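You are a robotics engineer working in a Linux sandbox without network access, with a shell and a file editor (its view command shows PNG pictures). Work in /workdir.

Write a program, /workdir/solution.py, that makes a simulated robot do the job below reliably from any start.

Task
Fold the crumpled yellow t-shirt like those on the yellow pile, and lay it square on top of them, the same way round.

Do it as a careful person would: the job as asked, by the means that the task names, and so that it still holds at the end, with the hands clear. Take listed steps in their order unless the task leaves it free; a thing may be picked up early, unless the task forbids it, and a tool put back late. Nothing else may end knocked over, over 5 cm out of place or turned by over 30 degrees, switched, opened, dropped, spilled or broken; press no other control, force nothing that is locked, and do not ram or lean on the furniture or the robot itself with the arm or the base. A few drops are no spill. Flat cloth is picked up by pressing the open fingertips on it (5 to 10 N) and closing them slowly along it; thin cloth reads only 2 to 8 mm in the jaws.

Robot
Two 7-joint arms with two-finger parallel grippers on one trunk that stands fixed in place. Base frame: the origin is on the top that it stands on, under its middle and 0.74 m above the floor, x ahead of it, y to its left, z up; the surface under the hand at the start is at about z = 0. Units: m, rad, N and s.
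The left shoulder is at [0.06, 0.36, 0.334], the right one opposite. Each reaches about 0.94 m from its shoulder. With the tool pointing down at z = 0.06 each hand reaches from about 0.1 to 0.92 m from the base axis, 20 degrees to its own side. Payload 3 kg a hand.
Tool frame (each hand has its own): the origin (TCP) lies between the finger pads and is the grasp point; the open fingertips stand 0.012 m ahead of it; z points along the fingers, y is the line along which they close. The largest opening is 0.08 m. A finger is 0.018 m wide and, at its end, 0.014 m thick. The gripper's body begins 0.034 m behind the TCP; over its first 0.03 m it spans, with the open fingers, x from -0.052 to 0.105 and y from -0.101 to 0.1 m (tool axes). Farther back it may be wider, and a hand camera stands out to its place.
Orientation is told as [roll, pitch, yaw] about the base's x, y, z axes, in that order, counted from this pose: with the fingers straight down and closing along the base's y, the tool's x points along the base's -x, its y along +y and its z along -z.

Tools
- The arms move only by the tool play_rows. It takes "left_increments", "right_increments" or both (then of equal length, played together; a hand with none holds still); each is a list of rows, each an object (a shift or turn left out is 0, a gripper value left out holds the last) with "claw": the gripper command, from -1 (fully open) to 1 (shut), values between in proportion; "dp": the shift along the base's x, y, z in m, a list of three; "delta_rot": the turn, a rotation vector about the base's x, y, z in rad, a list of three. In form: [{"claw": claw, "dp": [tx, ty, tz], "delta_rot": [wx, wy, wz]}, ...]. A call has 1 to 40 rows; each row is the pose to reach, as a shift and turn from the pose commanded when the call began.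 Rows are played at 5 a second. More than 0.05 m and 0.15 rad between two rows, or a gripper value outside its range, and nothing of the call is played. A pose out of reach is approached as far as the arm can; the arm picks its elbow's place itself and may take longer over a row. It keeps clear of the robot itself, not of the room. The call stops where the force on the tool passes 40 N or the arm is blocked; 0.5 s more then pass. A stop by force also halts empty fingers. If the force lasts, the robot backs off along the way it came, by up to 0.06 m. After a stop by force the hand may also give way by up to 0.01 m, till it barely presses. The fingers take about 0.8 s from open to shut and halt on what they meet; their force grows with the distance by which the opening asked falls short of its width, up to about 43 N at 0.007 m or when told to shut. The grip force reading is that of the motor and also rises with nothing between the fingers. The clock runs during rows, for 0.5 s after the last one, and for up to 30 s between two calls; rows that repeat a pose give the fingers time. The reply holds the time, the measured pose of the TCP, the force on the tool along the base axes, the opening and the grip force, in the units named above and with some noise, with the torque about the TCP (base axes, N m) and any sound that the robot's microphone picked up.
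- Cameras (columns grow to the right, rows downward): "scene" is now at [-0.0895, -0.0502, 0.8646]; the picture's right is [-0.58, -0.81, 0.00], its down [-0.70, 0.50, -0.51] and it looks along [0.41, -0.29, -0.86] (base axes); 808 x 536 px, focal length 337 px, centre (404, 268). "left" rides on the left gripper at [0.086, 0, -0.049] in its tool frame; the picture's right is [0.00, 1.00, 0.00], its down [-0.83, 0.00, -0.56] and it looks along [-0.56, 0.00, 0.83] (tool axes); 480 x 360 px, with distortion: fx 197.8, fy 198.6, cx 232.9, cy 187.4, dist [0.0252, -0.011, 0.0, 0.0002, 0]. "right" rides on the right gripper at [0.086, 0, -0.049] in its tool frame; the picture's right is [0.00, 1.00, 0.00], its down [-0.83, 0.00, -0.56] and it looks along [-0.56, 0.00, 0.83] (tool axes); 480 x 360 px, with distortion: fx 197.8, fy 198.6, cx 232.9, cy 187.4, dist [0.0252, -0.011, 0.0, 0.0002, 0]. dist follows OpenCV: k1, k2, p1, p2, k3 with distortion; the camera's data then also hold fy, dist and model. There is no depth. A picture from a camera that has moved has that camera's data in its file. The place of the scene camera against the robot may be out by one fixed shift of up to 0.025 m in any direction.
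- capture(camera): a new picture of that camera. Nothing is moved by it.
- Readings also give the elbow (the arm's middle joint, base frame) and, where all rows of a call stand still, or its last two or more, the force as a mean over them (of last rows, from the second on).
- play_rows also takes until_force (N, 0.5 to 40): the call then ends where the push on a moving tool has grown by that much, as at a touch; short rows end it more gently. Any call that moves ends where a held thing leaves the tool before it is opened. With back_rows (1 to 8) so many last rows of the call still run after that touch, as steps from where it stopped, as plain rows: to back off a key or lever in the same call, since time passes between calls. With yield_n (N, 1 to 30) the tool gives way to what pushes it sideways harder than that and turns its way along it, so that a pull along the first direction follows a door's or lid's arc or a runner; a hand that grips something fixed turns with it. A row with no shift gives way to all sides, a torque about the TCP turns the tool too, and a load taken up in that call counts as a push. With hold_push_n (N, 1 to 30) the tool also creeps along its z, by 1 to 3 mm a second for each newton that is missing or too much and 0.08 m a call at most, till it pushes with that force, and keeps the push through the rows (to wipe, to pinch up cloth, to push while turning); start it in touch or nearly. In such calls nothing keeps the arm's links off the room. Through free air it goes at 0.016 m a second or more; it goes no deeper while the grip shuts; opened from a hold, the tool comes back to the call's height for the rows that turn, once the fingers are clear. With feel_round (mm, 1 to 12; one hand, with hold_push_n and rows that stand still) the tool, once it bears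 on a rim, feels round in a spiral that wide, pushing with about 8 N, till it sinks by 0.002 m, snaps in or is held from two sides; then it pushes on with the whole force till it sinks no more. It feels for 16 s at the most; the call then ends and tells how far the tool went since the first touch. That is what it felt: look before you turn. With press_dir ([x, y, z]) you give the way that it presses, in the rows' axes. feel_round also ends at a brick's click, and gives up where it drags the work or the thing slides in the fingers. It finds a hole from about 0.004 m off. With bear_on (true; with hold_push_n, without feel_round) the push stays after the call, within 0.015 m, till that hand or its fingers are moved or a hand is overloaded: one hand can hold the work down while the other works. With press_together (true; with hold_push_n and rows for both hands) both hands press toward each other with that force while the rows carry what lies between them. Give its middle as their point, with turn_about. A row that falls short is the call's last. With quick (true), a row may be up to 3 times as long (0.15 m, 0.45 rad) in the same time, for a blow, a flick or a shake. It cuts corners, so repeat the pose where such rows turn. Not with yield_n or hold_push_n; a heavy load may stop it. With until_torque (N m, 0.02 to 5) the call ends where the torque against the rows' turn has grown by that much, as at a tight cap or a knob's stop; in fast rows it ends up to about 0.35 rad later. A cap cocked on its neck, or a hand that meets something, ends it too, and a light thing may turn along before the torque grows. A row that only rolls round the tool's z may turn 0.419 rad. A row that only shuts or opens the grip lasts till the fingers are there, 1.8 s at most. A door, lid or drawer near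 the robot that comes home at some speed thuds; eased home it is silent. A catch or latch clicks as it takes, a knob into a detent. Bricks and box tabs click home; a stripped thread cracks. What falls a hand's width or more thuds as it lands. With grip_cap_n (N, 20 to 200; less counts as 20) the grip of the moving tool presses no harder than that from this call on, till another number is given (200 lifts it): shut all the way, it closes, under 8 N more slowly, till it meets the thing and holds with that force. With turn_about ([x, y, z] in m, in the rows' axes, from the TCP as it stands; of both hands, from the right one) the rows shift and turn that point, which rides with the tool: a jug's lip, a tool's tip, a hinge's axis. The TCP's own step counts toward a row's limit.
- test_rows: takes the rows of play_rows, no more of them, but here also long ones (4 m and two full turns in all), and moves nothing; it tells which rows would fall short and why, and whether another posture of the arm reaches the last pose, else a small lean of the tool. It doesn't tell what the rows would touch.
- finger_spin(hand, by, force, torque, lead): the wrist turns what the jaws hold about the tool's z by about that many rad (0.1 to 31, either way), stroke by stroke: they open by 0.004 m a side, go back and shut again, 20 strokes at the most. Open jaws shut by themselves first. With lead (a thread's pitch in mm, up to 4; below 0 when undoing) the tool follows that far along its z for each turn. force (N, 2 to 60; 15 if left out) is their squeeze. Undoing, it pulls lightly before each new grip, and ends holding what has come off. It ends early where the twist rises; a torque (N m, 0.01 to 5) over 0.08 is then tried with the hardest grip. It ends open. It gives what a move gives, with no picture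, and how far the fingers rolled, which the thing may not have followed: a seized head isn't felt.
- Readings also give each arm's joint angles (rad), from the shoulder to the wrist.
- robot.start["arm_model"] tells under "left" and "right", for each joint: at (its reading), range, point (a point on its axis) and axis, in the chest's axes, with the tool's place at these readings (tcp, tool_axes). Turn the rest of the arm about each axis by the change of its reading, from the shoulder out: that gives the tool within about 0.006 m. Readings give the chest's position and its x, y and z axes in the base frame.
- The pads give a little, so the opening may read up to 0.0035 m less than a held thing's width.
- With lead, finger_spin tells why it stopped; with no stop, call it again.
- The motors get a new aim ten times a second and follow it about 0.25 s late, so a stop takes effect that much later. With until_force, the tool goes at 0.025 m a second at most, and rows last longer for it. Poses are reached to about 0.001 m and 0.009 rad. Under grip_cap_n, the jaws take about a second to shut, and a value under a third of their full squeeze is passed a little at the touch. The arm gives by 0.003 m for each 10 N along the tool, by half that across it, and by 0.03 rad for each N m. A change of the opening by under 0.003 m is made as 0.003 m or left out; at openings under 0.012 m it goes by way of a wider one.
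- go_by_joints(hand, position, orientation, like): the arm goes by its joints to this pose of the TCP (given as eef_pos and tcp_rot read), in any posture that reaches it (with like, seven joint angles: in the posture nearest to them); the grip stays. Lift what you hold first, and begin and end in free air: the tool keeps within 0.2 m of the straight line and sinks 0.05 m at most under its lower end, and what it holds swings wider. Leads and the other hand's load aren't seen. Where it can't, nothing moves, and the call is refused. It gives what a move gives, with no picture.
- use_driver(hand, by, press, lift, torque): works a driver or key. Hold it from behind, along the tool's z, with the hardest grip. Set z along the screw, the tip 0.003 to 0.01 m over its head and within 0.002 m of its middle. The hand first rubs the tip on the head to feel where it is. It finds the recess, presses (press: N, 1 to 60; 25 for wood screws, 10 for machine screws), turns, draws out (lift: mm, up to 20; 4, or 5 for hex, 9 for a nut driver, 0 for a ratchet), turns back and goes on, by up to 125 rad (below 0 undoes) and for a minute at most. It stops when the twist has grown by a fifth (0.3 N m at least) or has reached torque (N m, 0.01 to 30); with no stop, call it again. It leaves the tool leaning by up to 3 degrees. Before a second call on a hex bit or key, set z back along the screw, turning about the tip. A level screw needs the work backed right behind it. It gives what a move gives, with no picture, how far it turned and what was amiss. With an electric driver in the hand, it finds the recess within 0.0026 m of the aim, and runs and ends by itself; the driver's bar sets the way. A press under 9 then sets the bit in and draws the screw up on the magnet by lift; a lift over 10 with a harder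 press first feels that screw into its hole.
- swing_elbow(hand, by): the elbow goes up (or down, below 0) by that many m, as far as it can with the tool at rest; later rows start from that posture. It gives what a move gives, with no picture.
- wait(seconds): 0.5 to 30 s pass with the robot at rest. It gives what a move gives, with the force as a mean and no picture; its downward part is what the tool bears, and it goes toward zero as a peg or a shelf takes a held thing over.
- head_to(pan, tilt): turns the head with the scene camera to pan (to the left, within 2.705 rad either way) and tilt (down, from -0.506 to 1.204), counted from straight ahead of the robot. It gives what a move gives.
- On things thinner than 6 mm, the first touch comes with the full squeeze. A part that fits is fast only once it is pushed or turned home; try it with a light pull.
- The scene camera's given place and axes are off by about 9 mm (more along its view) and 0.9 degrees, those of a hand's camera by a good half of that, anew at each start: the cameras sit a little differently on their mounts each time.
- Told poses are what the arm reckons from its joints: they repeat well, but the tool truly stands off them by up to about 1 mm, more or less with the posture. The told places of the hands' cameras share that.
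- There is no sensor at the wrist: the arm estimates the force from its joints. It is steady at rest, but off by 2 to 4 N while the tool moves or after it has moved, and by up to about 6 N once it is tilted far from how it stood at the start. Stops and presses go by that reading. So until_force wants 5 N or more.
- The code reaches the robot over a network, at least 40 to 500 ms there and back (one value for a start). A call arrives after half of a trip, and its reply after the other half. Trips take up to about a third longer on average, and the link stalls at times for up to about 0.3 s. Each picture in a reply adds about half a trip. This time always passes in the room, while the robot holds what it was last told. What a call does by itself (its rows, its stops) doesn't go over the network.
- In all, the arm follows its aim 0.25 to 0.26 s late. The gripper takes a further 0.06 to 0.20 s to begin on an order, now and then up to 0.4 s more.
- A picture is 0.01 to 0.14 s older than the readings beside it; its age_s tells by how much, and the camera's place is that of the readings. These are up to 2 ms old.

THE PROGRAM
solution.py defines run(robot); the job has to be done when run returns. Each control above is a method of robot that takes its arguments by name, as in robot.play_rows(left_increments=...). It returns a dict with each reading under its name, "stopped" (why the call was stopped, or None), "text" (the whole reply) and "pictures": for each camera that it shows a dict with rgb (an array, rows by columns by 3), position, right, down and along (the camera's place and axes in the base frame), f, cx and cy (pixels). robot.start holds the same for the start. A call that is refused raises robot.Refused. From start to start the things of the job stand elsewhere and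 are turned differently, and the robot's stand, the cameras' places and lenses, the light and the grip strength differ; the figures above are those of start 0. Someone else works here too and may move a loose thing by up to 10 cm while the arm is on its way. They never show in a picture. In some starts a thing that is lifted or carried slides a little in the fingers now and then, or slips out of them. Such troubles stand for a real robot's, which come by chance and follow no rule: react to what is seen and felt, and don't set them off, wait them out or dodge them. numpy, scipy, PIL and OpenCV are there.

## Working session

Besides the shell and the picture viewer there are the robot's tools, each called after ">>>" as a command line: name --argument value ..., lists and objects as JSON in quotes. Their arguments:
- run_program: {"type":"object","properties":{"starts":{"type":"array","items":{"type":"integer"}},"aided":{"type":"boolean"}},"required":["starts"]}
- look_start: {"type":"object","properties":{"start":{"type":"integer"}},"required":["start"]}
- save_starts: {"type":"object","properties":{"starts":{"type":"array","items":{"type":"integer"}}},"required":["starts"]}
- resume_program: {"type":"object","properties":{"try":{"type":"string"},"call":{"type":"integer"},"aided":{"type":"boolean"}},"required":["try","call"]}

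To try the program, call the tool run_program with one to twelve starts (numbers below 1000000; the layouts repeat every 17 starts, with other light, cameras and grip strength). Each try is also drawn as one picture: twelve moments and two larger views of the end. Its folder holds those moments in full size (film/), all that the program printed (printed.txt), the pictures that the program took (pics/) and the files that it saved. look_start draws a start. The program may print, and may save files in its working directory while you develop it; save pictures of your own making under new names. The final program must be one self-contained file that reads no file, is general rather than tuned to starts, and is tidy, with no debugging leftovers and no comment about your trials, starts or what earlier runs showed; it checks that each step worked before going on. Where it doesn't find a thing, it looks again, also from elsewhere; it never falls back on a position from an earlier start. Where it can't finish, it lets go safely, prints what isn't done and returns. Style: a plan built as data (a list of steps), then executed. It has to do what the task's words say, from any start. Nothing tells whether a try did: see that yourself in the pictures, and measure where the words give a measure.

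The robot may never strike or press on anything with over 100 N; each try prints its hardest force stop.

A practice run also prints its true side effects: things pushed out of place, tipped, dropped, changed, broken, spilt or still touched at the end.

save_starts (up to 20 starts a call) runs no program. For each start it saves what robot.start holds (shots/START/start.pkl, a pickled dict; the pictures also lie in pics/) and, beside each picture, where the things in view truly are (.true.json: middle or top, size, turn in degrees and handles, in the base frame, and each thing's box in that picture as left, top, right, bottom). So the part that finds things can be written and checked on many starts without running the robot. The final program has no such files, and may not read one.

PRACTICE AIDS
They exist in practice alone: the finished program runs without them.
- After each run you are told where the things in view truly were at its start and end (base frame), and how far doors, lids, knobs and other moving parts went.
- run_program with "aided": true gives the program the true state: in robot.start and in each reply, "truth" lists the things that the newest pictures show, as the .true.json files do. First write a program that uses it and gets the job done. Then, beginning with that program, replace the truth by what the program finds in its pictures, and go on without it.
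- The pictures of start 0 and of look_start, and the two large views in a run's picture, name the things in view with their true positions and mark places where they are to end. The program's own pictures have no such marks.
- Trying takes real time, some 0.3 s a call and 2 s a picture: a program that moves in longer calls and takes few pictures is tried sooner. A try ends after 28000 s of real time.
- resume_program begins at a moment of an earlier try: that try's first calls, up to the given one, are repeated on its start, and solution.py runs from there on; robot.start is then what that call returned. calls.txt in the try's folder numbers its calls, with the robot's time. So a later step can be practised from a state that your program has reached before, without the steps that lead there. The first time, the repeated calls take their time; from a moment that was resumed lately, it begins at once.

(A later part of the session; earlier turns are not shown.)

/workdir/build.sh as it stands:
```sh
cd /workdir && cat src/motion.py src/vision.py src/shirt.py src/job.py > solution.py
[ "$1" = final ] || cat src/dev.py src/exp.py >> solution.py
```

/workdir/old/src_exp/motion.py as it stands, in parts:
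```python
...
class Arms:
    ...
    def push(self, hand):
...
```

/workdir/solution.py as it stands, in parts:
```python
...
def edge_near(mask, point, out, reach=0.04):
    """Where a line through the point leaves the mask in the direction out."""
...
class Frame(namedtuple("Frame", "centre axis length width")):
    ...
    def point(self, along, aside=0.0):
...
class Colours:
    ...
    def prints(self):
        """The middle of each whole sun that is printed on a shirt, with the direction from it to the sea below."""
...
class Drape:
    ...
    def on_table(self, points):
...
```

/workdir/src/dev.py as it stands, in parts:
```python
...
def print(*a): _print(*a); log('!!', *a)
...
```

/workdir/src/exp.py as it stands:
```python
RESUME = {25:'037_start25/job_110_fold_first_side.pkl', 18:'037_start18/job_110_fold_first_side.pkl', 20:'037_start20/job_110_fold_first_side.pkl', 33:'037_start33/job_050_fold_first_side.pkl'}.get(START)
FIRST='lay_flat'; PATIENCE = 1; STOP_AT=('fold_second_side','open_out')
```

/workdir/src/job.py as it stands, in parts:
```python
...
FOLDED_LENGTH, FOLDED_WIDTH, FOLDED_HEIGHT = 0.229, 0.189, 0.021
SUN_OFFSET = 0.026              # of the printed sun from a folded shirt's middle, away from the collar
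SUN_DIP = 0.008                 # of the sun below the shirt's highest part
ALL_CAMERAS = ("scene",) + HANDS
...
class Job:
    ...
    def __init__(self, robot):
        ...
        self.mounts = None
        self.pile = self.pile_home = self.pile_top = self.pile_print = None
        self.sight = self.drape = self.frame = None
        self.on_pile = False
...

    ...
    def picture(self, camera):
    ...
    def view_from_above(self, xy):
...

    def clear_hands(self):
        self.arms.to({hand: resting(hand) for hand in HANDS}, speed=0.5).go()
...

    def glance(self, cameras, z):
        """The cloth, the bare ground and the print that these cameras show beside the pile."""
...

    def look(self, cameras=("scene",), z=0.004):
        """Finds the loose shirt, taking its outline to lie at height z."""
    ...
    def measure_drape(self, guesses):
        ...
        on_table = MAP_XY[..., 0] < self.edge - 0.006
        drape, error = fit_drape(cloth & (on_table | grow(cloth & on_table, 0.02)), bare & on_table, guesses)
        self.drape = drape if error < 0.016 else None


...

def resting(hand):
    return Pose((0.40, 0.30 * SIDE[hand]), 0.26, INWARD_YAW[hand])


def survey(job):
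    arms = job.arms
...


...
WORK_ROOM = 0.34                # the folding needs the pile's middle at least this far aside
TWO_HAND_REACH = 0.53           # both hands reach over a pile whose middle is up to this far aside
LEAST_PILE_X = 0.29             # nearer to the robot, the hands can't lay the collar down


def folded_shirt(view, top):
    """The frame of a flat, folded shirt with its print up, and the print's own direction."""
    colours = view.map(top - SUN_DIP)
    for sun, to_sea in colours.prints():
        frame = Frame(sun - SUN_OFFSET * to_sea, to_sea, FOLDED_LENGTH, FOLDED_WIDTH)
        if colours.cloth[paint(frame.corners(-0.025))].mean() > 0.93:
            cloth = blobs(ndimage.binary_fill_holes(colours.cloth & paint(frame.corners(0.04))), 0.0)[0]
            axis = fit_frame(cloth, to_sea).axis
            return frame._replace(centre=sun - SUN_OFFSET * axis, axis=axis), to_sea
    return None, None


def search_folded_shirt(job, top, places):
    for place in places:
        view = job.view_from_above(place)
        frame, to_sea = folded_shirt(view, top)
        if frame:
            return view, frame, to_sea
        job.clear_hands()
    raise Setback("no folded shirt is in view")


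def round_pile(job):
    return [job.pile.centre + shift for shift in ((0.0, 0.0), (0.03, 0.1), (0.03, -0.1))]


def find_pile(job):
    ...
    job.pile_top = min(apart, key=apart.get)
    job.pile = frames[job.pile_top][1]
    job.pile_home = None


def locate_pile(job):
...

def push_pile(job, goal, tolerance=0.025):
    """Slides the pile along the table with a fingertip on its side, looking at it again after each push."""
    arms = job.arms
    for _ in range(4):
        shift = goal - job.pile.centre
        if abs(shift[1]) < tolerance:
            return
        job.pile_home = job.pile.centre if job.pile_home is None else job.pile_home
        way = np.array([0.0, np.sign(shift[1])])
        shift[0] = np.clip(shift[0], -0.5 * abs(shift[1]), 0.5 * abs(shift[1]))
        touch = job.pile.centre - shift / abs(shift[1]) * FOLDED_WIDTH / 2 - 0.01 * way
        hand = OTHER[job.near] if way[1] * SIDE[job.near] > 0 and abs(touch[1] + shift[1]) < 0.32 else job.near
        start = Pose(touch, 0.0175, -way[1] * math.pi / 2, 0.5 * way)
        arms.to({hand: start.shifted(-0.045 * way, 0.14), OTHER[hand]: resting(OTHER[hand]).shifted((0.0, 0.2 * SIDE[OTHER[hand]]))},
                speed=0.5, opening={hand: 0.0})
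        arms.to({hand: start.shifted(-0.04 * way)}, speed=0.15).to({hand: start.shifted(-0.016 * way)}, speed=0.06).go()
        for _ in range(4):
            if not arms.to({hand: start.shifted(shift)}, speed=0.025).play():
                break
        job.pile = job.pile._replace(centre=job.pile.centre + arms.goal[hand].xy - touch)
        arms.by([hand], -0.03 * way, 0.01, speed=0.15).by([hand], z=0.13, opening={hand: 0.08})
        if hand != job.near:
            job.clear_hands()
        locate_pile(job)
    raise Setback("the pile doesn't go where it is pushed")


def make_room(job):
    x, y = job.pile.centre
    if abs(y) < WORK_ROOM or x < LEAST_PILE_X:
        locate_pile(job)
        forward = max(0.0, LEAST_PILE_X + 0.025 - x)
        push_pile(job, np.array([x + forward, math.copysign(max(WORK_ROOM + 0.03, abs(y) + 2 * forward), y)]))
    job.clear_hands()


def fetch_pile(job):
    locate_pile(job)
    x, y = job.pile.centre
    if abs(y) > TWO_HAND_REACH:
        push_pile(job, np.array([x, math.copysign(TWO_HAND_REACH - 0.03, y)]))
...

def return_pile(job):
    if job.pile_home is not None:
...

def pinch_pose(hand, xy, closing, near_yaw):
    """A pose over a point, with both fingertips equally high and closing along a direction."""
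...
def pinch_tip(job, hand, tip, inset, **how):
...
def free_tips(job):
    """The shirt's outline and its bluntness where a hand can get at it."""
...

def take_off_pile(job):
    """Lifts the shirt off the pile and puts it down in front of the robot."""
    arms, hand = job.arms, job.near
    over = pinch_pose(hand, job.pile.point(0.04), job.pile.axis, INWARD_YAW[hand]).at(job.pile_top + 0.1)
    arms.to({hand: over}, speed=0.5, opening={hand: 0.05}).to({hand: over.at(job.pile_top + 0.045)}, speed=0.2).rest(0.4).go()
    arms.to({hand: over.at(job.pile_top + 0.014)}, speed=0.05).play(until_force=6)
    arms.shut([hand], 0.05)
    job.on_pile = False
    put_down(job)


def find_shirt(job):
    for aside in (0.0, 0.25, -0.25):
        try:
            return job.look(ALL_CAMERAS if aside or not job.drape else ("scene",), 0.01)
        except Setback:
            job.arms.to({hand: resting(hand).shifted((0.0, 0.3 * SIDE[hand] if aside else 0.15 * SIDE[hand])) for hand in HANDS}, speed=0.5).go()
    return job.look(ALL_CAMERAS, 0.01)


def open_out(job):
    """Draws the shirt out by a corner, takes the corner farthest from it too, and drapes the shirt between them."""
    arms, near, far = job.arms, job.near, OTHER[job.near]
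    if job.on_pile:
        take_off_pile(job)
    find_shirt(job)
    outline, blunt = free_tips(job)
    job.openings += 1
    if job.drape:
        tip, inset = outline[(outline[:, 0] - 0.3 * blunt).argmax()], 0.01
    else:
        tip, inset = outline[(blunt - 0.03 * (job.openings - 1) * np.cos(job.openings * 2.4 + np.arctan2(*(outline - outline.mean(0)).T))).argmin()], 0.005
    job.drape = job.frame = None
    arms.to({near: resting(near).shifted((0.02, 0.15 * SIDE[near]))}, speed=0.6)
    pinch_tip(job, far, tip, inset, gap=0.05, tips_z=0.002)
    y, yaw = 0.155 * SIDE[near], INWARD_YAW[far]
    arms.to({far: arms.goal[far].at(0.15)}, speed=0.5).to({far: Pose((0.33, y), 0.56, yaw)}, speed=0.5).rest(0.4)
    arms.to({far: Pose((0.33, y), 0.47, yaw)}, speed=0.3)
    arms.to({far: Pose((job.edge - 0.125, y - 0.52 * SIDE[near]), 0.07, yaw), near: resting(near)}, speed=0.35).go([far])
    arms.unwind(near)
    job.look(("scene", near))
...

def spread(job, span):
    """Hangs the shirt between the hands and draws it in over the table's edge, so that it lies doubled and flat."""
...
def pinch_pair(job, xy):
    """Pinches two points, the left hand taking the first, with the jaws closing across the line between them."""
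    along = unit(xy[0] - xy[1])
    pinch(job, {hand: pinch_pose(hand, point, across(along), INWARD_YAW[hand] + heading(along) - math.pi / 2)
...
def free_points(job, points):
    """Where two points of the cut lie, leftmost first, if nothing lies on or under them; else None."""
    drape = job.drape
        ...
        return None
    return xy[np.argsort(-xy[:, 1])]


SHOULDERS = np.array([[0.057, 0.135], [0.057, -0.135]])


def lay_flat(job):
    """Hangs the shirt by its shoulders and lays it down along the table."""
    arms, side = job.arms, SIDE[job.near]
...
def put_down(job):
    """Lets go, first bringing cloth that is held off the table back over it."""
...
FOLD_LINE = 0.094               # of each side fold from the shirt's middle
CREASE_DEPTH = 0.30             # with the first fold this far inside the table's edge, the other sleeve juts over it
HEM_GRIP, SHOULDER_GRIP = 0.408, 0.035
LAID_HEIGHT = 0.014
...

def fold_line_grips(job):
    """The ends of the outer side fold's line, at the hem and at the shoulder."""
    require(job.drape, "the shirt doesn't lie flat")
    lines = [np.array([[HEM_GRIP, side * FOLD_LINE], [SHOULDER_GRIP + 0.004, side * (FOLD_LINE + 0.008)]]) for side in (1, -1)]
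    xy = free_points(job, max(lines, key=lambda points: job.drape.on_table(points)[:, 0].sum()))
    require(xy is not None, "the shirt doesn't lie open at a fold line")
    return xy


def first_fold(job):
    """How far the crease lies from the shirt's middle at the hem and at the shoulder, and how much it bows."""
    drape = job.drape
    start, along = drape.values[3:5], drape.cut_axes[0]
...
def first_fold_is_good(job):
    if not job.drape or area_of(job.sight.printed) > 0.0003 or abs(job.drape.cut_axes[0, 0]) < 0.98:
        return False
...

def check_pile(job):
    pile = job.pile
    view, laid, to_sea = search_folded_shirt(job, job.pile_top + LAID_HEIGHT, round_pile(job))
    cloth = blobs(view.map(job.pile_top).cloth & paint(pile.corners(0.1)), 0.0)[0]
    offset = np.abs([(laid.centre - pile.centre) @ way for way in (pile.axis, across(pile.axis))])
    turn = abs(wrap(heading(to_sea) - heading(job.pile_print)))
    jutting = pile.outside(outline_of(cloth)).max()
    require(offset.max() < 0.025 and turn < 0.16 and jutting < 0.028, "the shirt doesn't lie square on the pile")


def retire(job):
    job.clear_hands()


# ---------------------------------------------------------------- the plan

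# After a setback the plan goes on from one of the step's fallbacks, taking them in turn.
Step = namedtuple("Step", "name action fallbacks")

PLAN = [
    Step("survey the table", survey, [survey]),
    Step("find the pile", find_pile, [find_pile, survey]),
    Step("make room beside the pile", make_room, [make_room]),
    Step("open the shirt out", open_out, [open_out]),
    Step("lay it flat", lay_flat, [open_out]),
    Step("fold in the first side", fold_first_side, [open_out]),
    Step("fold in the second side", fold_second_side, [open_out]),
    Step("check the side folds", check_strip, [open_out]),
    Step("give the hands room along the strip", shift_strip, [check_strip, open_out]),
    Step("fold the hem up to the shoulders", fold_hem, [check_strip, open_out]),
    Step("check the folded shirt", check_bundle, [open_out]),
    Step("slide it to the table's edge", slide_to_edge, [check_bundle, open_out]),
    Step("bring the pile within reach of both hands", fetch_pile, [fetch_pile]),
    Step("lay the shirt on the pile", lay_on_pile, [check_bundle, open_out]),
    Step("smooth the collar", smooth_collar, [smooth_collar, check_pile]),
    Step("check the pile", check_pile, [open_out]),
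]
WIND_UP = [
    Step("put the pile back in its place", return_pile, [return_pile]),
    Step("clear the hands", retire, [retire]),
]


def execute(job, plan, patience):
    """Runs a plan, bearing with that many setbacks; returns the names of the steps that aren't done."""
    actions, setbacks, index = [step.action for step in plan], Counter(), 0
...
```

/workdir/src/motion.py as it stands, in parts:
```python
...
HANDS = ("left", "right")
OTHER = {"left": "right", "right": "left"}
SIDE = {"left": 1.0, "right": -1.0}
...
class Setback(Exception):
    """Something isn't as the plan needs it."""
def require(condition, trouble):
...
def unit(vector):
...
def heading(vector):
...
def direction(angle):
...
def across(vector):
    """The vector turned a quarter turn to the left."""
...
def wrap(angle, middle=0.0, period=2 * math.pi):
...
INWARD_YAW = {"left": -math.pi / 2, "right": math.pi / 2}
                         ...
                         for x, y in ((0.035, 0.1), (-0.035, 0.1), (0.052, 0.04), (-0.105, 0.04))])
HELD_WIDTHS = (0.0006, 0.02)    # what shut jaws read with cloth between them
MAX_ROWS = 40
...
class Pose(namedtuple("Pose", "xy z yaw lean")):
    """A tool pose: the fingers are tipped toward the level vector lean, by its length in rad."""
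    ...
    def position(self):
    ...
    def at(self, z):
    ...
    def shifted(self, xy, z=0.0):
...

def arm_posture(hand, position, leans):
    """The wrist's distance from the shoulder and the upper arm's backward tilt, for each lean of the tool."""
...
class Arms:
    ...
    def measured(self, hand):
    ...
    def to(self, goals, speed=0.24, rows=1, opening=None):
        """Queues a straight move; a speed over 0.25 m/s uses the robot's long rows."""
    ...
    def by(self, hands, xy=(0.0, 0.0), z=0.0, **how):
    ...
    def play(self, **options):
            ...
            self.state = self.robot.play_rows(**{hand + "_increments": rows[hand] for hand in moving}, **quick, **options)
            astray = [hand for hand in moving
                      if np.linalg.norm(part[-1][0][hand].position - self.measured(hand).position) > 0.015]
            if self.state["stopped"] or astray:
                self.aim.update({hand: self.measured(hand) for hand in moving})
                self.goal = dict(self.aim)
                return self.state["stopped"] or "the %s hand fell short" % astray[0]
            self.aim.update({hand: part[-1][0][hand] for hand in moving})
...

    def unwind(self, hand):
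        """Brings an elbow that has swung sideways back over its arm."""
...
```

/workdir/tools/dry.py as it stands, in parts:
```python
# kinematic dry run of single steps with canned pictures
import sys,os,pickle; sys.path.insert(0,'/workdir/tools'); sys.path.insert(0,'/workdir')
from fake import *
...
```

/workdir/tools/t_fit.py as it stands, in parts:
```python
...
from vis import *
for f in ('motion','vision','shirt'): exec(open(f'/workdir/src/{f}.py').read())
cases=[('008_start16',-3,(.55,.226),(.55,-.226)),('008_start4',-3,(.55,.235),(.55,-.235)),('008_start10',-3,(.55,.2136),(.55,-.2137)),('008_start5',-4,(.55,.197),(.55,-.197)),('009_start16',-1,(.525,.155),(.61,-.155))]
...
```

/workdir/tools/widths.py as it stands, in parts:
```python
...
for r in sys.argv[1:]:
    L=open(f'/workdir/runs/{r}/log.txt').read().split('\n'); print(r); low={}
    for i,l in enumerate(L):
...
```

View /workdir/pics/o.png

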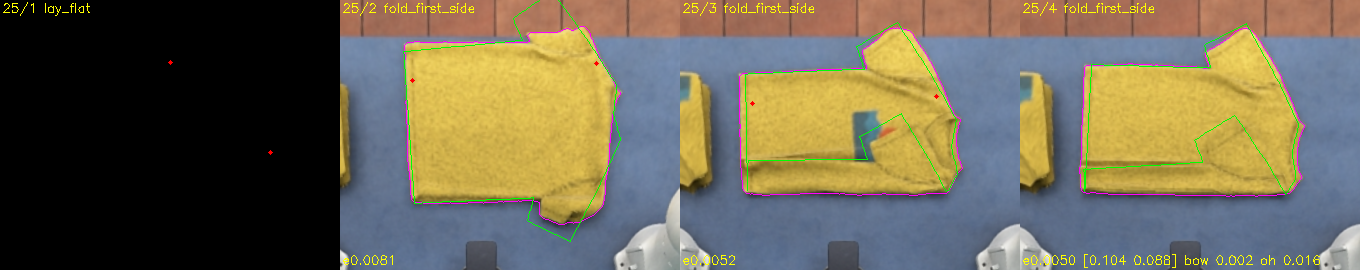

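```bash
cd /workdir && awk '/== make_room/{c++} c>=1' runs/037_start17/log.txt | grep -v "stops so far" | cut -c1-200 | head -60
```

```text
== make_room after call 11 clock 13.6
#13 play_rows  real 15 clock 15.8 
      l [0.3526, 0.2026, 0.3002] [0.002, 0.546, -0.004] F[0.8, 0.4, 4.3] w0.08 g0.0
        ql [0.346, -0.297, 0.031, 2.442, 0.197, 1.513, 0.305]
#14 capture left real 15 clock None 
  > [0.252 0.202] 1.5 sea 3.2
#15 play_rows  real 18 clock 21.5 
      l [0.4002, 0.4997, 0.2596] [-0.003, 0.004, -1.573] F[2.2, -0.6, 1.9] w0.08 g0.2
        ql [0.272, -0.571, -0.677, 2.717, -0.436, 0.937, -1.623]
      r [0.2175, 0.0822, 0.0177] [0.002, 0.499, -1.567] F[0.0, 1.6, -1.2] w0.0 g21.7
        qr [1.094, 0.513, 0.171, 2.276, 2.529, 0.138, 0.276]
#16 play_rows  real 29 clock 30.0 
      r [0.2801, 0.2651, 0.0172] [0.002, 0.499, -1.566] F[0.4, -0.4, -0.8] w0.0 g21.9
        qr [0.747, 1.108, 0.752, 1.438, 2.101, -0.456, 0.309]
#17 play_rows  real 32 clock 32.9 
      l [0.4003, 0.4201, 0.26] [-0.003, 0.004, -1.573] F[0.4, 1.0, 0.9] w0.08 g0.1
        ql [0.34, -0.613, -0.538, 2.784, -0.379, 0.939, -1.454]
      r [0.3215, 0.047, 0.195] [0.309, 0.139, -0.45] F[1.0, 1.2, -1.5] w0.08 g0.1
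        qr [0.161, 0.426, 0.901, 2.023, 2.861, -0.567, -1.487]
!! Couldn't make room beside the pile: the left hand fell short
#18 play_rows  real 33 clock 34.5 
      l [0.4003, 0.4199, 0.26] [-0.003, 0.004, -1.573] F[0.5, 0.9, 1.0] w0.05 g0.0
        ql [0.342, -0.613, -0.538, 2.784, -0.377, 0.939, -1.454]
      r [0.3217, 0.0474, 0.1952] [0.309, 0.14, -0.449] F[0.9, 1.1, -1.5] w0.05 g0.2
        qr [0.161, 0.426, 0.901, 2.021, 2.859, -0.569, -1.487]
#19 wait  real 33 clock 35.7 
      l [0.4003, 0.4199, 0.2601] [-0.003, 0.004, -1.573] F[0.5, 0.8, 1.0] w0.05 g0.1
        ql [0.342, -0.613, -0.538, 2.784, -0.377, 0.939, -1.454]
      r [0.3217, 0.0474, 0.1952] [0.309, 0.14, -0.449] F[0.9, 1.1, -1.5] w0.05 g0.1
        qr [0.161, 0.426, 0.901, 2.021, 2.859, -0.569, -1.487]
#20 play_rows  real 35 clock 36.6 
      l [0.4003, 0.4071, 0.2598] [-0.003, 0.004, -1.573] F[0.0, 2.3, 0.7] w0.05 g0.1
        ql [0.356, -0.613, -0.517, 2.789, -0.365, 0.935, -1.426]
      r [0.3241, 0.0322, 0.1993] [0.316, 0.107, -0.37] F[0.1, -0.1, -0.5] w0.05 g0.0
        qr [0.077, 0.403, 0.96, 2.059, 2.857, -0.569, -1.587]
!! Couldn't clear the hands: the left hand fell short
== make_room after call 20 clock 36.6
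#21 play_rows  real 35 clock 37.5 
      l [0.4005, 0.3971, 0.2597] [-0.003, 0.004, -1.571] F[0.8, 1.9, 1.0] w0.05 g0.1
        ql [0.368, -0.613, -0.499, 2.794, -0.354, 0.934, -1.405]
      r [0.3264, 0.0189, 0.2022] [0.319, 0.075, -0.3] F[1.4, 0.1, 0.0] w0.05 g0.1
        qr [0.003, 0.387, 1.012, 2.091, 2.854, -0.569, -1.672]
!! Couldn't make room beside the pile: the left hand fell short
#22 play_rows  real 36 clock 38.6 
      l [0.4003, 0.3973, 0.2597] [-0.003, 0.004, -1.573] F[0.6, 2.1, 0.9] w0.05 g0.1
        ql [0.368, -0.613, -0.499, 2.794, -0.353, 0.934, -1.407]
      r [0.3266, 0.019, 0.2024] [0.32, 0.077, -0.3] F[1.4, 0.7, -0.7] w0.05 g0.0
        qr [0.005, 0.387, 1.012, 2.091, 2.854, -0.571, -1.672]
#23 wait  real 37 clock 39.8 
      l [0.4003, 0.3973, 0.2597] [-0.003, 0.004, -1.573] F[0.6, 2.1, 0.9] w0.05 g0.0
        ql [0.368, -0.613, -0.499, 2.794, -0.353, 0.934, -1.407]
      r [0.3266, 0.0189, 0.2024] [0.32, 0.077, -0.3] F[1.5, 0.7, -0.6] w0.05 g0.1
        qr [0.005, 0.387, 1.012, 2.091, 2.854, -0.571, -1.672]
#24 play_rows  real 38 clock 40.7 
      l [0.4004, 0.3864, 0.2597] [-0.003, 0.004, -1.573] F[1.8, 2.0, 1.7] w0.05 g0.1
        ql [0.382, -0.611, -0.48, 2.798, -0.342, 0.932, -1.384]
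      r [0.3297, 0.0061, 0.2055] [0.319, 0.047, -0.237] F[-0.1, 0.7, 0.8] w0.05 g0.1
        qr [-0.072, 0.372, 1.066, 2.119, 2.854, -0.572, -1.756]
!! Couldn't clear the hands: the left hand fell short
== make_room after call 24 clock 40.7
```

```bash
cd /workdir && for s in 20 29 33; do grep -n -A2 "== check_bundle\|== check_pile" runs/037_start$s/log.txt | grep -v "^--" | cut -c1-100; done; ls runs/037_start20/pics | grep png | tail -12; ls runs/037_start20/film; cat shots/3/pics/*scene*.true.json | head -60
```

```text
675:== check_bundle after call 151 clock 390.6
676-#152 capture scene real 1305 clock None 
677-  > 0.212x0.192 +0.010 -0.014 -94.6
770:== check_pile after call 172 clock 447.2
771-#173 play_rows  real 1569 clock 449.4 
772-      l [0.4039, 0.5006, 0.2988] [-0.005, 0.548, -0.003] F[-0.8, 0.1, 1.6] w0.0799 g0.0
425:== check_bundle after call 100 clock 229.2
426-#101 capture scene real 763 clock None 
427-  > 0.210x0.196 +0.009 -0.013 -92.3
520:== check_pile after call 121 clock 278.2
521-#122 play_rows  real 957 clock 280.4 
522-      l [0.4025, 0.4518, 0.2988] [-0.005, 0.55, -0.007] F[0.4, 2.5, 0.3] w0.0798 g0.1
360:== check_bundle after call 91 clock 213.8
361-#92 capture scene real 707 clock None 
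362-  > 0.216x0.192 +0.010 -0.010 -93.8
473:== check_pile after call 116 clock 279.9
474-#117 play_rows  real 933 clock 281.9 
475-      l [0.4052, 0.5071, 0.2987] [-0.012, 0.545, -0.007] F[0.3, -1.1, -0.4] w0.0799 g0.0
147_scene.png
156_scene.png
160_scene.png
167_scene.png
169_scene.png
173_left.png
178_scene.png
180_scene.png
184_scene.png
186_left.png
188_scene.png
201_left.png
00_0s.png
01_23s.png
02_71s.png
03_108s.png
04_146s.png
05_187s.png
06_249s.png
07_304s.png
08_341s.png
09_366s.png
10_404s.png
11_455s.png
{"time_s": 0.0, "things": [{"name": "yellow t-shirt", "centre": [0.182, 0.085, 0.026], "corners": [[0.299, 0.085, 0.005], [0.218, 0.179, 0.031], [0.06, 0.141, 0.007], [0.184, -0.03, 0.008]], "top_z": 0.073, "own_corners": [[0.163, 0.086, 0.001], [0.213, 0.041, 0.001], [0.245, 0.014, 0.005], [0.097, 0.135, 0.001]], "lies_open": 0.24, "neck": [0.218, -0.024, 0.001], "box": [326, 229, 425, 330]}, {"name": "folded yellow t-shirt", "centre": [0.305, 0.505, 0.031], "size": [0.189, 0.229, 0.021], "yaw": 91.0, "tilt": 0, "foot_top_z": [0.021, 0.042], "box": [151, 178, 235, 233]}, {"name": "folded yellow t-shirt", "centre": [0.295, 0.501, 0.01], "size": [0.189, 0.229, 0.021], "yaw": 89.0, "tilt": 0, "foot_top_z": [-0.002, 0.022], "box": [227, 186, 242, 240]}]}
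```

```bash
cd /workdir && python - <<'EOF'
import cv2,glob,numpy as np
ims=[]
for s,n in ((20,0),(29,0),(33,0)):
    f=sorted(glob.glob(f'/workdir/runs/037_start{s}/pics/*_left.png'))[-1]
    im=cv2.imread(f)[70:300,130:350]; ims.append(cv2.resize(im,None,fx=2.6,fy=2.6,interpolation=cv2.INTER_CUBIC))
top=np.hstack(ims); ims=[]
for s,k in ((20,-4),(29,-4),(33,-4)):
    f=sorted(glob.glob(f'/workdir/runs/037_start{s}/pics/*_scene.png'))[k]
    im=cv2.imread(f)[200:315,350:460]; ims.append(cv2.resize(im,None,fx=5.2,fy=5.2,interpolation=cv2.INTER_CUBIC))
cv2.imwrite('/workdir/pics/o.png',np.vstack([top,np.hstack(ims)]))
EOF
```

```text
(no output)
```

View /workdir/pics/o.png

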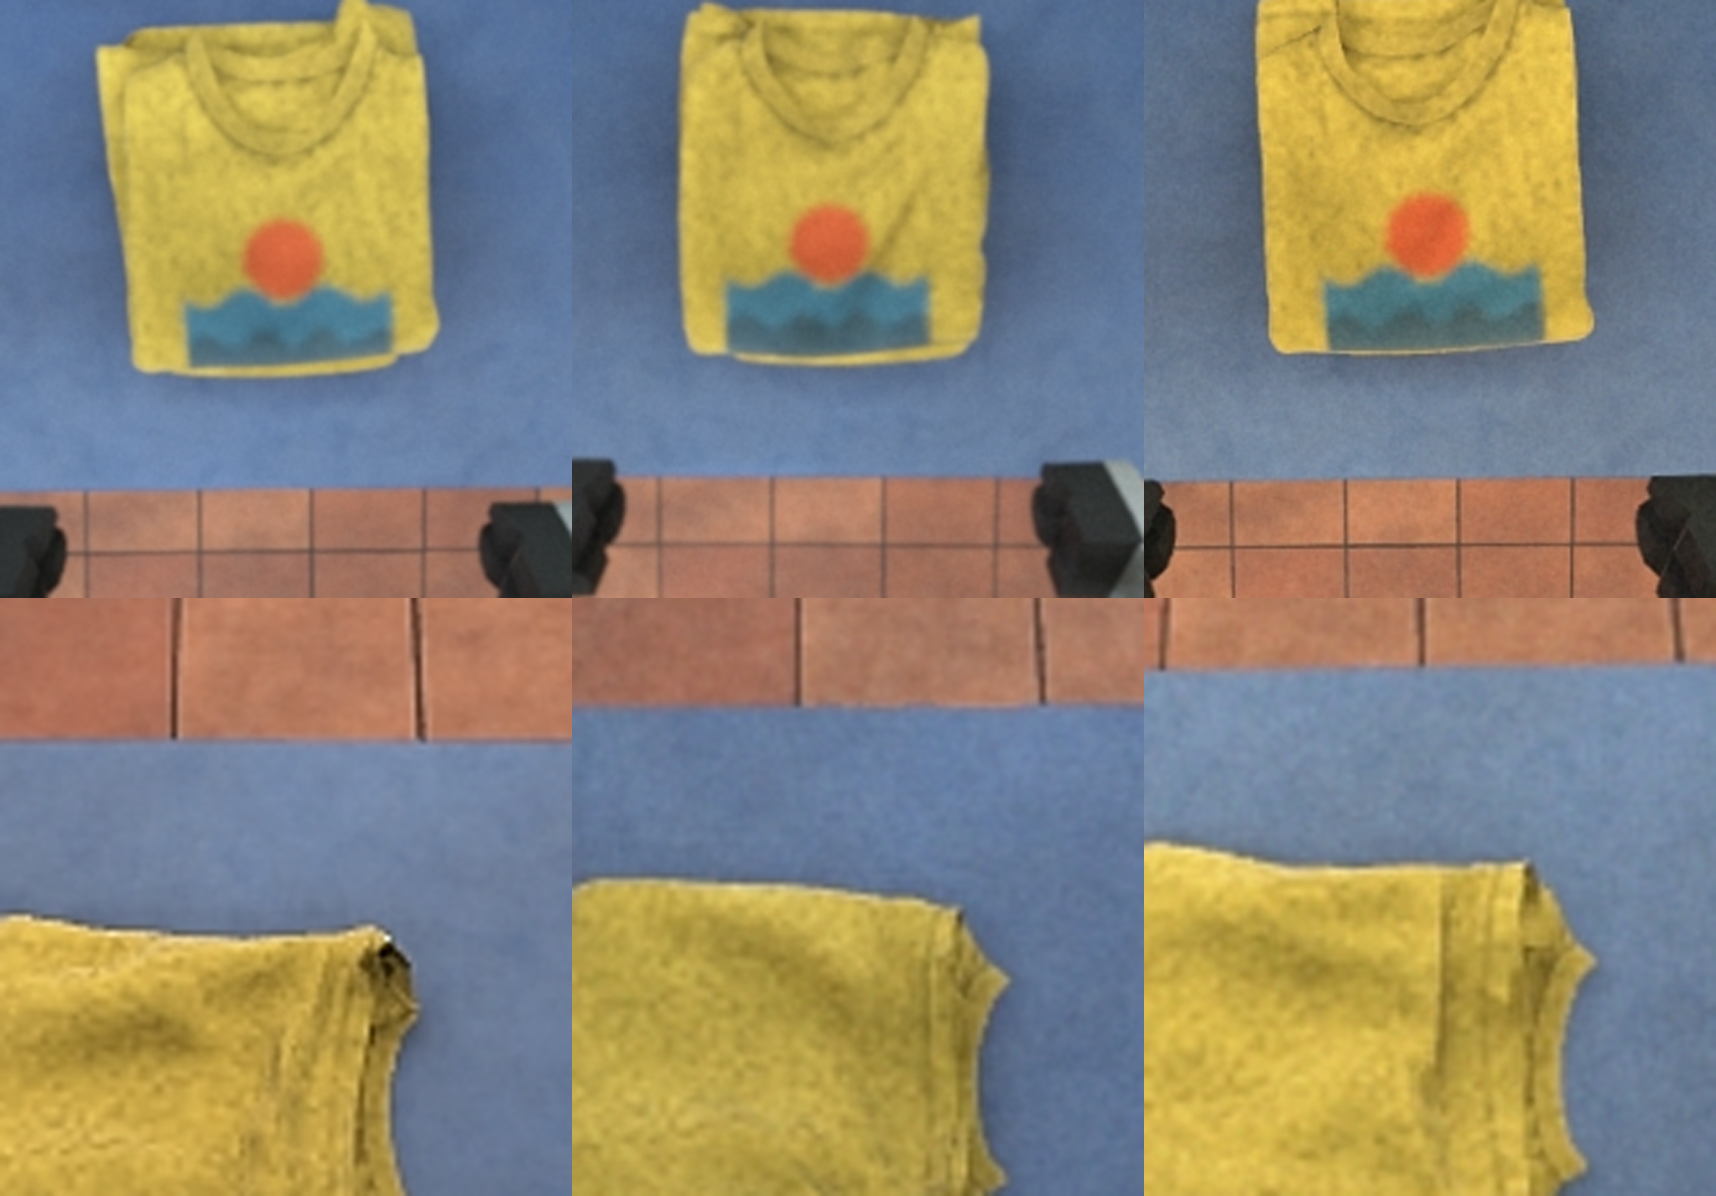

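```bash
cd /workdir && cat > tools/t_end.py <<'EOF'
import sys,pickle,glob,re; sys.path.insert(0,'/workdir/tools')
from vis import *
for f in ('motion','vision','shirt','job'): exec(open(f'/workdir/src/{f}.py').read())
ims=[]
for r in sys.argv[1:]:
    for pk in sorted(glob.glob(f'/workdir/runs/{r}/job_*_check_pile.pkl')):
        plain,t,_,_=pickle.load(open(pk,'rb')); pile=Frame(*t['pile']); n=int(re.search(r'job_(\d+)',pk).group(1))
        log=open(f'/workdir/runs/{r}/log.txt').read(); k=log[:log.index(f'== check_pile after call {n} ')].count('capture left')
        f=sorted(glob.glob(f'/workdir/runs/{r}/pics/*_left.png')); f=f[len(f)-log.count('capture left')+k]
        v=View('left',load(f),plain['mounts']['left']); top=plain['pile_top']
        laid,sea=folded_shirt(v,top+LAID_HEIGHT); m=v.map(top+0.006)
        cloth=blobs(ndimage.binary_fill_holes(m.cloth&paint(pile.corners(0.1))),0.0)[0]; o=outline_of(cloth)
        loc=(o-pile.centre)@np.column_stack([pile.axis,across(pile.axis)]); own=fit_frame(cloth,pile.axis)
        print(r,'beyond pile: near %.3f far %.3f right %.3f left %.3f'%(-loc[:,0].min()-.1145,loc[:,0].max()-.1145,-loc[:,1].min()-.0945,loc[:,1].max()-.0945),
              'own %.3f x %.3f stray %.3f'%(own.length,own.width,own.outside(o).max()), 'print',laid and (laid.centre-pile.centre).round(3), laid and round(math.degrees(heading(sea)-heading(plain['pile_print'])),1))
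        xs=np.arange(.16,-.16,-.0008); ys=np.arange(.14,-.14,-.0008); G=pile.centre+xs[:,None,None]*pile.axis+ys[None,:,None]*across(pile.axis)
        uv=v.pixels(G,top+.006).astype(np.float32); im=cv2.remap(np.ascontiguousarray(v.picture['rgb'][...,::-1]),uv[...,0],uv[...,1],cv2.INTER_CUBIC)
        for mg,c in((0,(0,160,0)),(.015,(0,0,255))): cv2.rectangle(im,(int((.14-.0945-mg)/.0008),int((.16-.1145-mg)/.0008)),(int((.14+.0945+mg)/.0008),int((.16+.1145+mg)/.0008)),c,1)
        cv2.putText(im,f'{r} #{n}',(4,14),0,.5,(0,255,255)); ims.append(im)
cv2.imwrite('/workdir/pics/o.png',tile(ims,min(5,len(ims))))
EOF
python tools/t_end.py 037_start20 037_start29 037_start33
```

```text
037_start20 beyond pile: near 0.016 far -0.005 right 0.010 left 0.012 own 0.222 x 0.201 stray 0.012 print [0.006 0.007] 0.8
037_start29 beyond pile: near 0.005 far -0.005 right 0.009 left 0.002 own 0.218 x 0.196 stray 0.004 print [ 0.004 -0.005] -6.0
037_start33 beyond pile: near -0.002 far -0.008 right 0.006 left 0.010 own 0.214 x 0.198 stray 0.005 print [0.009 0.003] 0.9
```

View /workdir/pics/o.png

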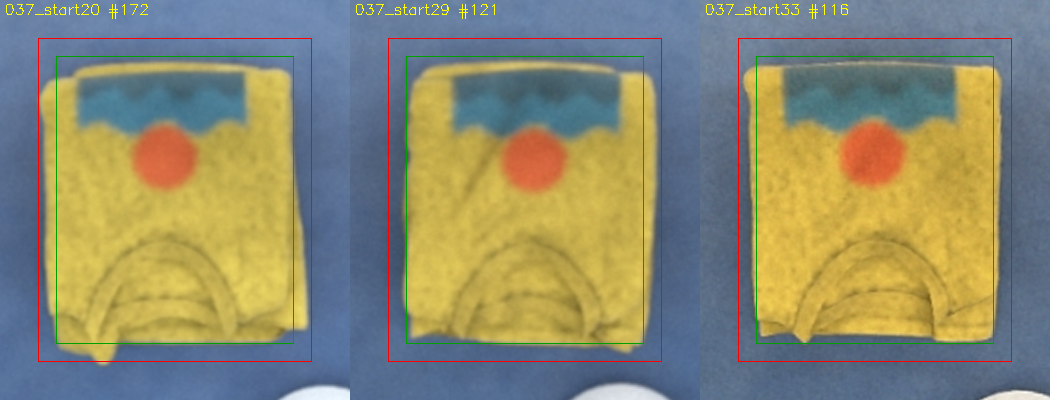

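```bash
cd /workdir && grep -n "def put_down" -A18 src/job.py; grep -h -A2 "^      l \[0.400., 0.300., 0.2[56]" runs/037_start29/log.txt | grep ql | head -3;  grep -h -A2 "^      r \[0.400., -0.300., 0.2[56]" runs/037_start29/log.txt | grep qr | head -3; grep -c go_by_joints runs/037*/log.txt
```

```text
369:def put_down(job):
370-    """Lets go, first bringing cloth that is held off the table back over it."""
371-    arms = job.arms
372-    arms.forget()
373-    holding = [hand for hand in HANDS if arms.holds(hand)]
374-    if any(arms.goal[hand].z > 0.035 or arms.goal[hand].xy[0] > job.edge for hand in holding):
375-        middle = np.mean([arms.goal[hand].xy for hand in holding], axis=0)
376-        sides = {hand: SIDE[hand] * max(0.1, np.linalg.norm(arms.goal[hand].xy - middle)) for hand in holding}
377-        idle = {hand: resting(hand).shifted((0.0, 0.25 * SIDE[hand])) for hand in HANDS if hand not in holding}
378-        arms.by(HANDS, z=0.05, speed=0.15).to(idle, speed=0.5).play()
379-        arms.to({hand: arms.goal[hand].at(0.42) for hand in holding}).play()
380-        for inside, z in ((0.1, 0.42), (0.12, 0.25), (0.24, 0.05)):
381-            arms.to({hand: Pose((job.edge - inside, y), z, INWARD_YAW[hand]) for hand, y in sides.items()}).rest(0.2).play()
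382-        job.drape = job.frame = None
383-    arms.rest(0.4, dict.fromkeys(HANDS, 0.05)).play()
384-    arms.to({hand: pose.at(max(pose.z, 0.16)) for hand, pose in arms.goal.items()}).play()
385-    job.clear_hands()
386-
387-
        ql [0.169, -0.541, 0.007, 2.801, 0.002, 0.88, -1.396]
        ql [0.658, -0.604, -0.508, 2.786, -0.349, 0.93, -1.131]
        ql [0.328, -0.545, -0.162, 2.798, -0.11, 0.887, -1.314]
        qr [0.353, -0.546, -0.188, 2.798, -0.127, 0.883, -1.302]
        qr [0.408, -0.552, -0.246, 2.794, -0.166, 0.895, -1.271]
        qr [0.209, -0.538, -0.037, 2.796, -0.028, 0.887, -1.379]
runs/037_start17/log.txt:0
runs/037_start18/log.txt:19
runs/037_start20/log.txt:24
runs/037_start25/log.txt:20
runs/037_start29/log.txt:15
runs/037_start33/log.txt:15
```

```bash
cd /workdir && python - <<'EOF'
m=open('src/motion.py').read()
a=m.index('    def unwind(self, hand):')
m=m[:a]+'''    def retire(self, hands):
        """Takes hands to their resting places, going by the joints where an elbow or a wrist has swung round."""
        self.to({hand: resting(hand) for hand in hands}, speed=0.5).play()
        require(not self.state["stopped"], self.state["stopped"])
        for hand in hands:
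            pose, angles = resting(hand), self.state[hand + "_joint angles"]
            if abs(angles[2]) > 0.2 or abs(angles[4]) > 1.0 or np.linalg.norm(self.aim[hand].position - pose.position) > 0.015:
                self.state = self.robot.go_by_joints(hand=hand, position=pose.position.tolist(), orientation=[0.0, 0.0, pose.yaw],
                                                     like=RESTING_JOINTS)
                self.aim[hand] = self.goal[hand] = self.measured(hand)
'''
m=m.replace('''def arm_posture(hand''','''def resting(hand):
    return Pose((0.40, 0.30 * SIDE[hand]), 0.26, INWARD_YAW[hand])


def arm_posture(hand''')
m=m.replace('''HELD_WIDTHS =''','''RESTING_JOINTS = [0.17, -0.54, 0.0, 2.8, 0.0, 0.88, -1.4]
HELD_WIDTHS =''')
m=m.replace('''return self.state["stopped"] or "the %s hand fell short" % astray[0]''','''return self.state["stopped"] or "a hand fell short"''')
m=m.replace('''            astray = [hand for hand in moving
                      if np.linalg.norm(part[-1][0][hand].position - self.measured(hand).position) > 0.015]
''','''            astray = any(np.linalg.norm(part[-1][0][hand].position - self.measured(hand).position) > 0.015 for hand in moving)
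''')
open('src/motion.py','w').write(m)

j=open('src/job.py').read()
def sub(a,b,new):
    global j
    i=j.index(a); k=j.index(b,i); j=j[:i]+new+j[k:]
def rep(a,b):
    global j
    assert a in j, a
    j=j.replace(a,b)
sub('    def clear_hands(self):','    def glance','')
j=j.replace('job.clear_hands()','job.arms.retire(HANDS)')
sub('def resting(hand):','def survey','')
sub('def folded_shirt','def round_pile','''def folded_shirt(view, top):
    """The frame of a flat, folded shirt with its print up, and the print's own direction."""
    colours = view.map(top - SUN_DIP)
    for sun, to_sea in colours.prints():
        frame = Frame(sun - SUN_OFFSET * to_sea, to_sea, FOLDED_LENGTH, FOLDED_WIDTH)
        around = paint(frame.corners(0.05)) & ~paint(frame.corners(0.03))
        if colours.cloth[paint(frame.corners(-0.025))].mean() > 0.93 and colours.cloth[around].mean() < 0.3:
            cloth = blobs(ndimage.binary_fill_holes(colours.cloth & paint(frame.corners(0.04))), 0.0)[0]
            axis = fit_frame(cloth, to_sea).axis
            return frame._replace(centre=sun - SUN_OFFSET * axis, axis=axis), to_sea
    return None, None


def search_folded_shirt(job, top, places):
    for place in places:
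        view = job.view_from_above(place)
        frame, to_sea = folded_shirt(view, top)
        if frame:
            return view, frame, to_sea
        job.arms.retire(HANDS)
    raise Setback("no folded shirt is in view")


''')
sub('def push_pile','def return_pile','''def push_pile(job, goal, tolerance=0.025):
    """Slides the pile along the table with a fingertip on its side, looking at it again after each push."""
    arms, hand = job.arms, job.near
    for _ in range(4):
        shift = goal - job.pile.centre
        if abs(shift[1]) < tolerance:
            return
        job.pile_home = job.pile.centre if job.pile_home is None else job.pile_home
        way = np.array([0.0, np.sign(shift[1])])
        shift[0] = np.clip(shift[0], -0.5 * abs(shift[1]), 0.5 * abs(shift[1]))
        touch = job.pile.centre - shift / abs(shift[1]) * FOLDED_WIDTH / 2 - 0.01 * way
        start = Pose(touch, 0.0175, -way[1] * math.pi / 2, 0.5 * way)
        arms.to({hand: start.shifted(-0.045 * way, 0.14)}, speed=0.5, opening={hand: 0.0})
        arms.to({hand: start.shifted(-0.04 * way)}, speed=0.15).to({hand: start.shifted(-0.016 * way)}, speed=0.06).go()
        for _ in range(4):
            if not arms.to({hand: start.shifted(shift)}, speed=0.025).play():
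                break
        job.pile = job.pile._replace(centre=job.pile.centre + arms.goal[hand].xy - touch)
        arms.by([hand], -0.03 * way, 0.01, speed=0.15).by([hand], z=0.13, opening={hand: 0.08})
        locate_pile(job)
    raise Setback("the pile doesn't go where it is pushed")


def make_room(job):
    if job.openings:
        locate_pile(job)
    x, y = job.pile.centre
    if abs(y) < WORK_ROOM:
        push_pile(job, np.array([max(x, GOOD_PILE_X), math.copysign(WORK_ROOM + 0.03, y)]))
    job.arms.retire(HANDS)


def fetch_pile(job):
    locate_pile(job)
    x, y = job.pile.centre
    if abs(y) > TWO_HAND_REACH:
        push_pile(job, np.array([max(x, GOOD_PILE_X), math.copysign(TWO_HAND_REACH - 0.03, y)]))
    job.arms.retire(HANDS)


''')
rep('LEAST_PILE_X = 0.29             # nearer to the robot, the hands can\'t lay the collar down','GOOD_PILE_X = 0.305             # nearer to the robot, the hands are cramped over the pile')
rep('''    job.pile = frames[job.pile_top][1]
    job.pile_home = None
''','''    job.pile = frames[job.pile_top][1]
''')
sub('def take_off_pile','def spread','''def take_off_pile(job):
    """Lifts a shirt that lies badly off the pile and puts it down in front of the robot."""
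    if not job.on_pile:
        return
    arms, hand = job.arms, job.near
    arms.retire(HANDS)
    over = pinch_pose(hand, job.pile.point(0.03), job.pile.axis, INWARD_YAW[hand]).at(job.pile_top + 0.1)
    arms.to({hand: over}, speed=0.5, opening={hand: 0.05}).to({hand: over.at(job.pile_top + 0.045)}, speed=0.2).rest(0.4).go()
    arms.to({hand: over.at(job.pile_top + 0.012)}, speed=0.05).play(until_force=7)
    require(arms.shut([hand], 0.05), "the fingers missed the cloth")
    job.on_pile = False
    put_down(job)


def find_shirt(job):
    """Looks for the loose shirt, moving the hands aside if they may hide it."""
    for aside in (0.15, 0.3):
        try:
            return job.look(("scene",) if job.drape else ALL_CAMERAS, 0.01)
        except Setback:
            job.drape = None
            job.arms.to({hand: resting(hand).shifted((0.05, aside * SIDE[hand])) for hand in HANDS}, speed=0.5).go()
    return job.look(ALL_CAMERAS, 0.01)


def corner_to_draw(job):
    """The outer cuff of a draped shirt; else a sharp tip, on another side each time."""
    outline, blunt = free_tips(job)
    if job.drape:
        cuff = max(job.drape.on_table(CUFFS), key=lambda xy: xy[0])
        return outline[(np.linalg.norm(outline - cuff, axis=1) + 0.3 * blunt).argmin()], 0.01
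    bearings = np.arctan2(*(outline - outline.mean(0)).T)
    return outline[(blunt - 0.03 * min(job.openings, 3) * np.cos(2.4 * job.openings + bearings)).argmin()], 0.005


def draw_out(job):
    """Draws the shirt out by a corner, takes the corner farthest from it too, and drapes the shirt between them."""
    arms, near, far = job.arms, job.near, OTHER[job.near]
    tip, inset = corner_to_draw(job)
    job.openings += 1
    job.drape = job.frame = None
    arms.to({near: resting(near).shifted((0.02, 0.15 * SIDE[near]))}, speed=0.6)
    pinch_tip(job, far, tip, inset, gap=0.05, tips_z=0.002)
    y, yaw = 0.155 * SIDE[near], INWARD_YAW[far]
    arms.to({far: arms.goal[far].at(0.15)}, speed=0.5).to({far: Pose((0.33, y), 0.56, yaw)}, speed=0.5).rest(0.4)
    arms.to({far: Pose((0.33, y), 0.47, yaw)}, speed=0.3)
    arms.to({far: Pose((job.edge - 0.125, y - 0.52 * SIDE[near]), 0.07, yaw), near: resting(near)}, speed=0.35).go([far])
    arms.retire([near])
    job.look(("scene", near))
    outline, blunt = free_tips(job)
    tip = outline[(np.linalg.norm(outline - arms.aim[far].xy, axis=1) - 0.15 * blunt).argmax()]
    pinch_tip(job, near, tip, 0.004, confirm=False)
    spread(job, np.linalg.norm(arms.aim[near].position - arms.aim[far].position))


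def open_out(job):
    """Drapes the shirt till both its shoulders lie free, as they do when it has hung by a cuff and a corner of the hem."""
    find_shirt(job)
    for _ in range(3):
        draw_out(job)
        if free_points(job, SHOULDERS) is not None:
            return
    raise Setback("the shoulders don't come free")


''')
rep('''SHOULDERS = np.array([[0.057, 0.135], [0.057, -0.135]])


''','')
rep('''def pinch_pose(hand''','''SHOULDERS = np.array([[0.057, 0.135], [0.057, -0.135]])
CUFFS = np.array([[0.115, 0.25], [0.115, -0.25]])


def pinch_pose(hand''')
sub('def fold_line_grips','def first_fold(job)','''def fold_line_grips(job):
    """The ends of the outer side fold's line, at the hem and at the shoulder."""
    require(job.drape, "the shirt doesn't lie flat")
    lines = [np.array([[HEM_GRIP, side * FOLD_LINE], [SHOULDER_GRIP, side * (FOLD_LINE + 0.008)]]) for side in (1, -1)]
    xy = free_points(job, max(lines, key=lambda points: job.drape.on_table(points)[:, 0].sum()))
    require(xy is not None, "the shirt doesn't lie open at a fold line")
    down = unit(xy[0] - xy[1])
    xy[0] = edge_near(job.sight.cloth, xy[0], down) - 0.013 * down
    return xy


''')
rep('HEM_GRIP, SHOULDER_GRIP = 0.408, 0.035','HEM_GRIP, SHOULDER_GRIP = 0.408, 0.039')
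rep('''    return xy[np.argsort(-xy[:, 1])]
''','''    return xy
''')
rep('''"""Where two points of the cut lie, leftmost first, if nothing lies on or under them; else None."""''','''"""Where points of the cut lie, if they are on the table with no other part of the shirt on or under them; else None."""''')
rep('''    """Pinches two points, the left hand taking the first, with the jaws closing across the line between them."""
''','''    """Pinches two points, one with each hand, with the jaws closing across the line between them."""
    xy = xy[np.argsort(-xy[:, 1])]
''')
sub('def check_pile','# ---------------------------------------------------------------- the plan','''def check_pile(job):
    pile = job.pile
    view, laid, to_sea = search_folded_shirt(job, job.pile_top + LAID_HEIGHT, round_pile(job))
    cloth = blobs(ndimage.binary_fill_holes(view.map(job.pile_top + 0.006).cloth & paint(pile.corners(0.1))), 0.0)[0]
    outline = outline_of(cloth)
    offset = np.abs([(laid.centre - pile.centre) @ way for way in (pile.axis, across(pile.axis))]).max()
    turn = abs(wrap(heading(to_sea) - heading(job.pile_print)))
    require(offset < 0.018 and turn < 0.14 and pile.outside(outline).max() < 0.02, "the shirt doesn't lie square on the pile")
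    require(fit_frame(cloth, pile.axis).outside(outline).max() < 0.012, "a part of the shirt sticks out")


def clear_hands(job):
    job.arms.retire(HANDS)


''')
sub('PLAN = [','def execute','''PLAN = [
    Step("survey the table", survey, [survey]),
    Step("find the pile", find_pile, [find_pile, survey]),
    Step("take a badly laid shirt off the pile", take_off_pile, [take_off_pile]),
    Step("make room beside the pile", make_room, [make_room, open_out]),
    Step("open the shirt out", open_out, [open_out, make_room]),
    Step("lay it flat", lay_flat, [open_out]),
    Step("fold in the first side", fold_first_side, [open_out, make_room]),
    Step("fold in the second side", fold_second_side, [open_out]),
    Step("check the side folds", check_strip, [open_out]),
    Step("give the hands room along the strip", shift_strip, [check_strip, open_out]),
    Step("fold the hem up to the shoulders", fold_hem, [check_strip, open_out]),
    Step("check the folded shirt", check_bundle, [open_out]),
    Step("slide it to the table's edge", slide_to_edge, [check_bundle, open_out]),
    Step("bring the pile within reach of both hands", fetch_pile, [fetch_pile]),
    Step("lay the shirt on the pile", lay_on_pile, [check_bundle, take_off_pile]),
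    Step("smooth the collar", smooth_collar, [smooth_collar, check_pile]),
    Step("check the pile", check_pile, [smooth_collar, take_off_pile]),
]
WIND_UP = [
    Step("put the pile back in its place", return_pile, [return_pile]),
    Step("clear the hands", clear_hands, [clear_hands]),
]


''')
open('src/job.py','w').write(j)
EOF
echo "PATIENCE = 5" > src/exp.py; sh build.sh; python -m pyflakes solution.py 2>/dev/null | head; python -c "import solution"; grep -n "unwind" solution.py
```

```text
(no output)
```

```bash
cd /workdir && python - <<'EOF'
j=open('src/job.py').read()
def rep(a,b):
    global j
    assert a in j, a
    j=j.replace(a,b)
rep('''        drape, error = fit_drape(cloth & (on_table | grow(cloth & on_table, 0.02)), bare & on_table, guesses)
        self.drape = drape if error < 0.016 else None
''','''        drape, self.drape_error = fit_drape(cloth & (on_table | grow(cloth & on_table, 0.02)), bare & on_table, guesses)
        self.drape = drape if self.drape_error < 0.016 else None
''')
rep("self.sight = self.drape = self.frame = None","self.sight = self.drape = self.drape_error = self.frame = None")
rep("        if free_points(job, SHOULDERS) is not None:\n","        if job.drape_error < 0.009 and free_points(job, SHOULDERS) is not None:\n")
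rep("    if not job.drape or area_of(job.sight.printed)","    if job.drape_error > 0.008 or area_of(job.sight.printed)")
open('src/job.py','w').write(j)
EOF
sh build.sh; python -c "import solution"
```

```text
(no output)
```

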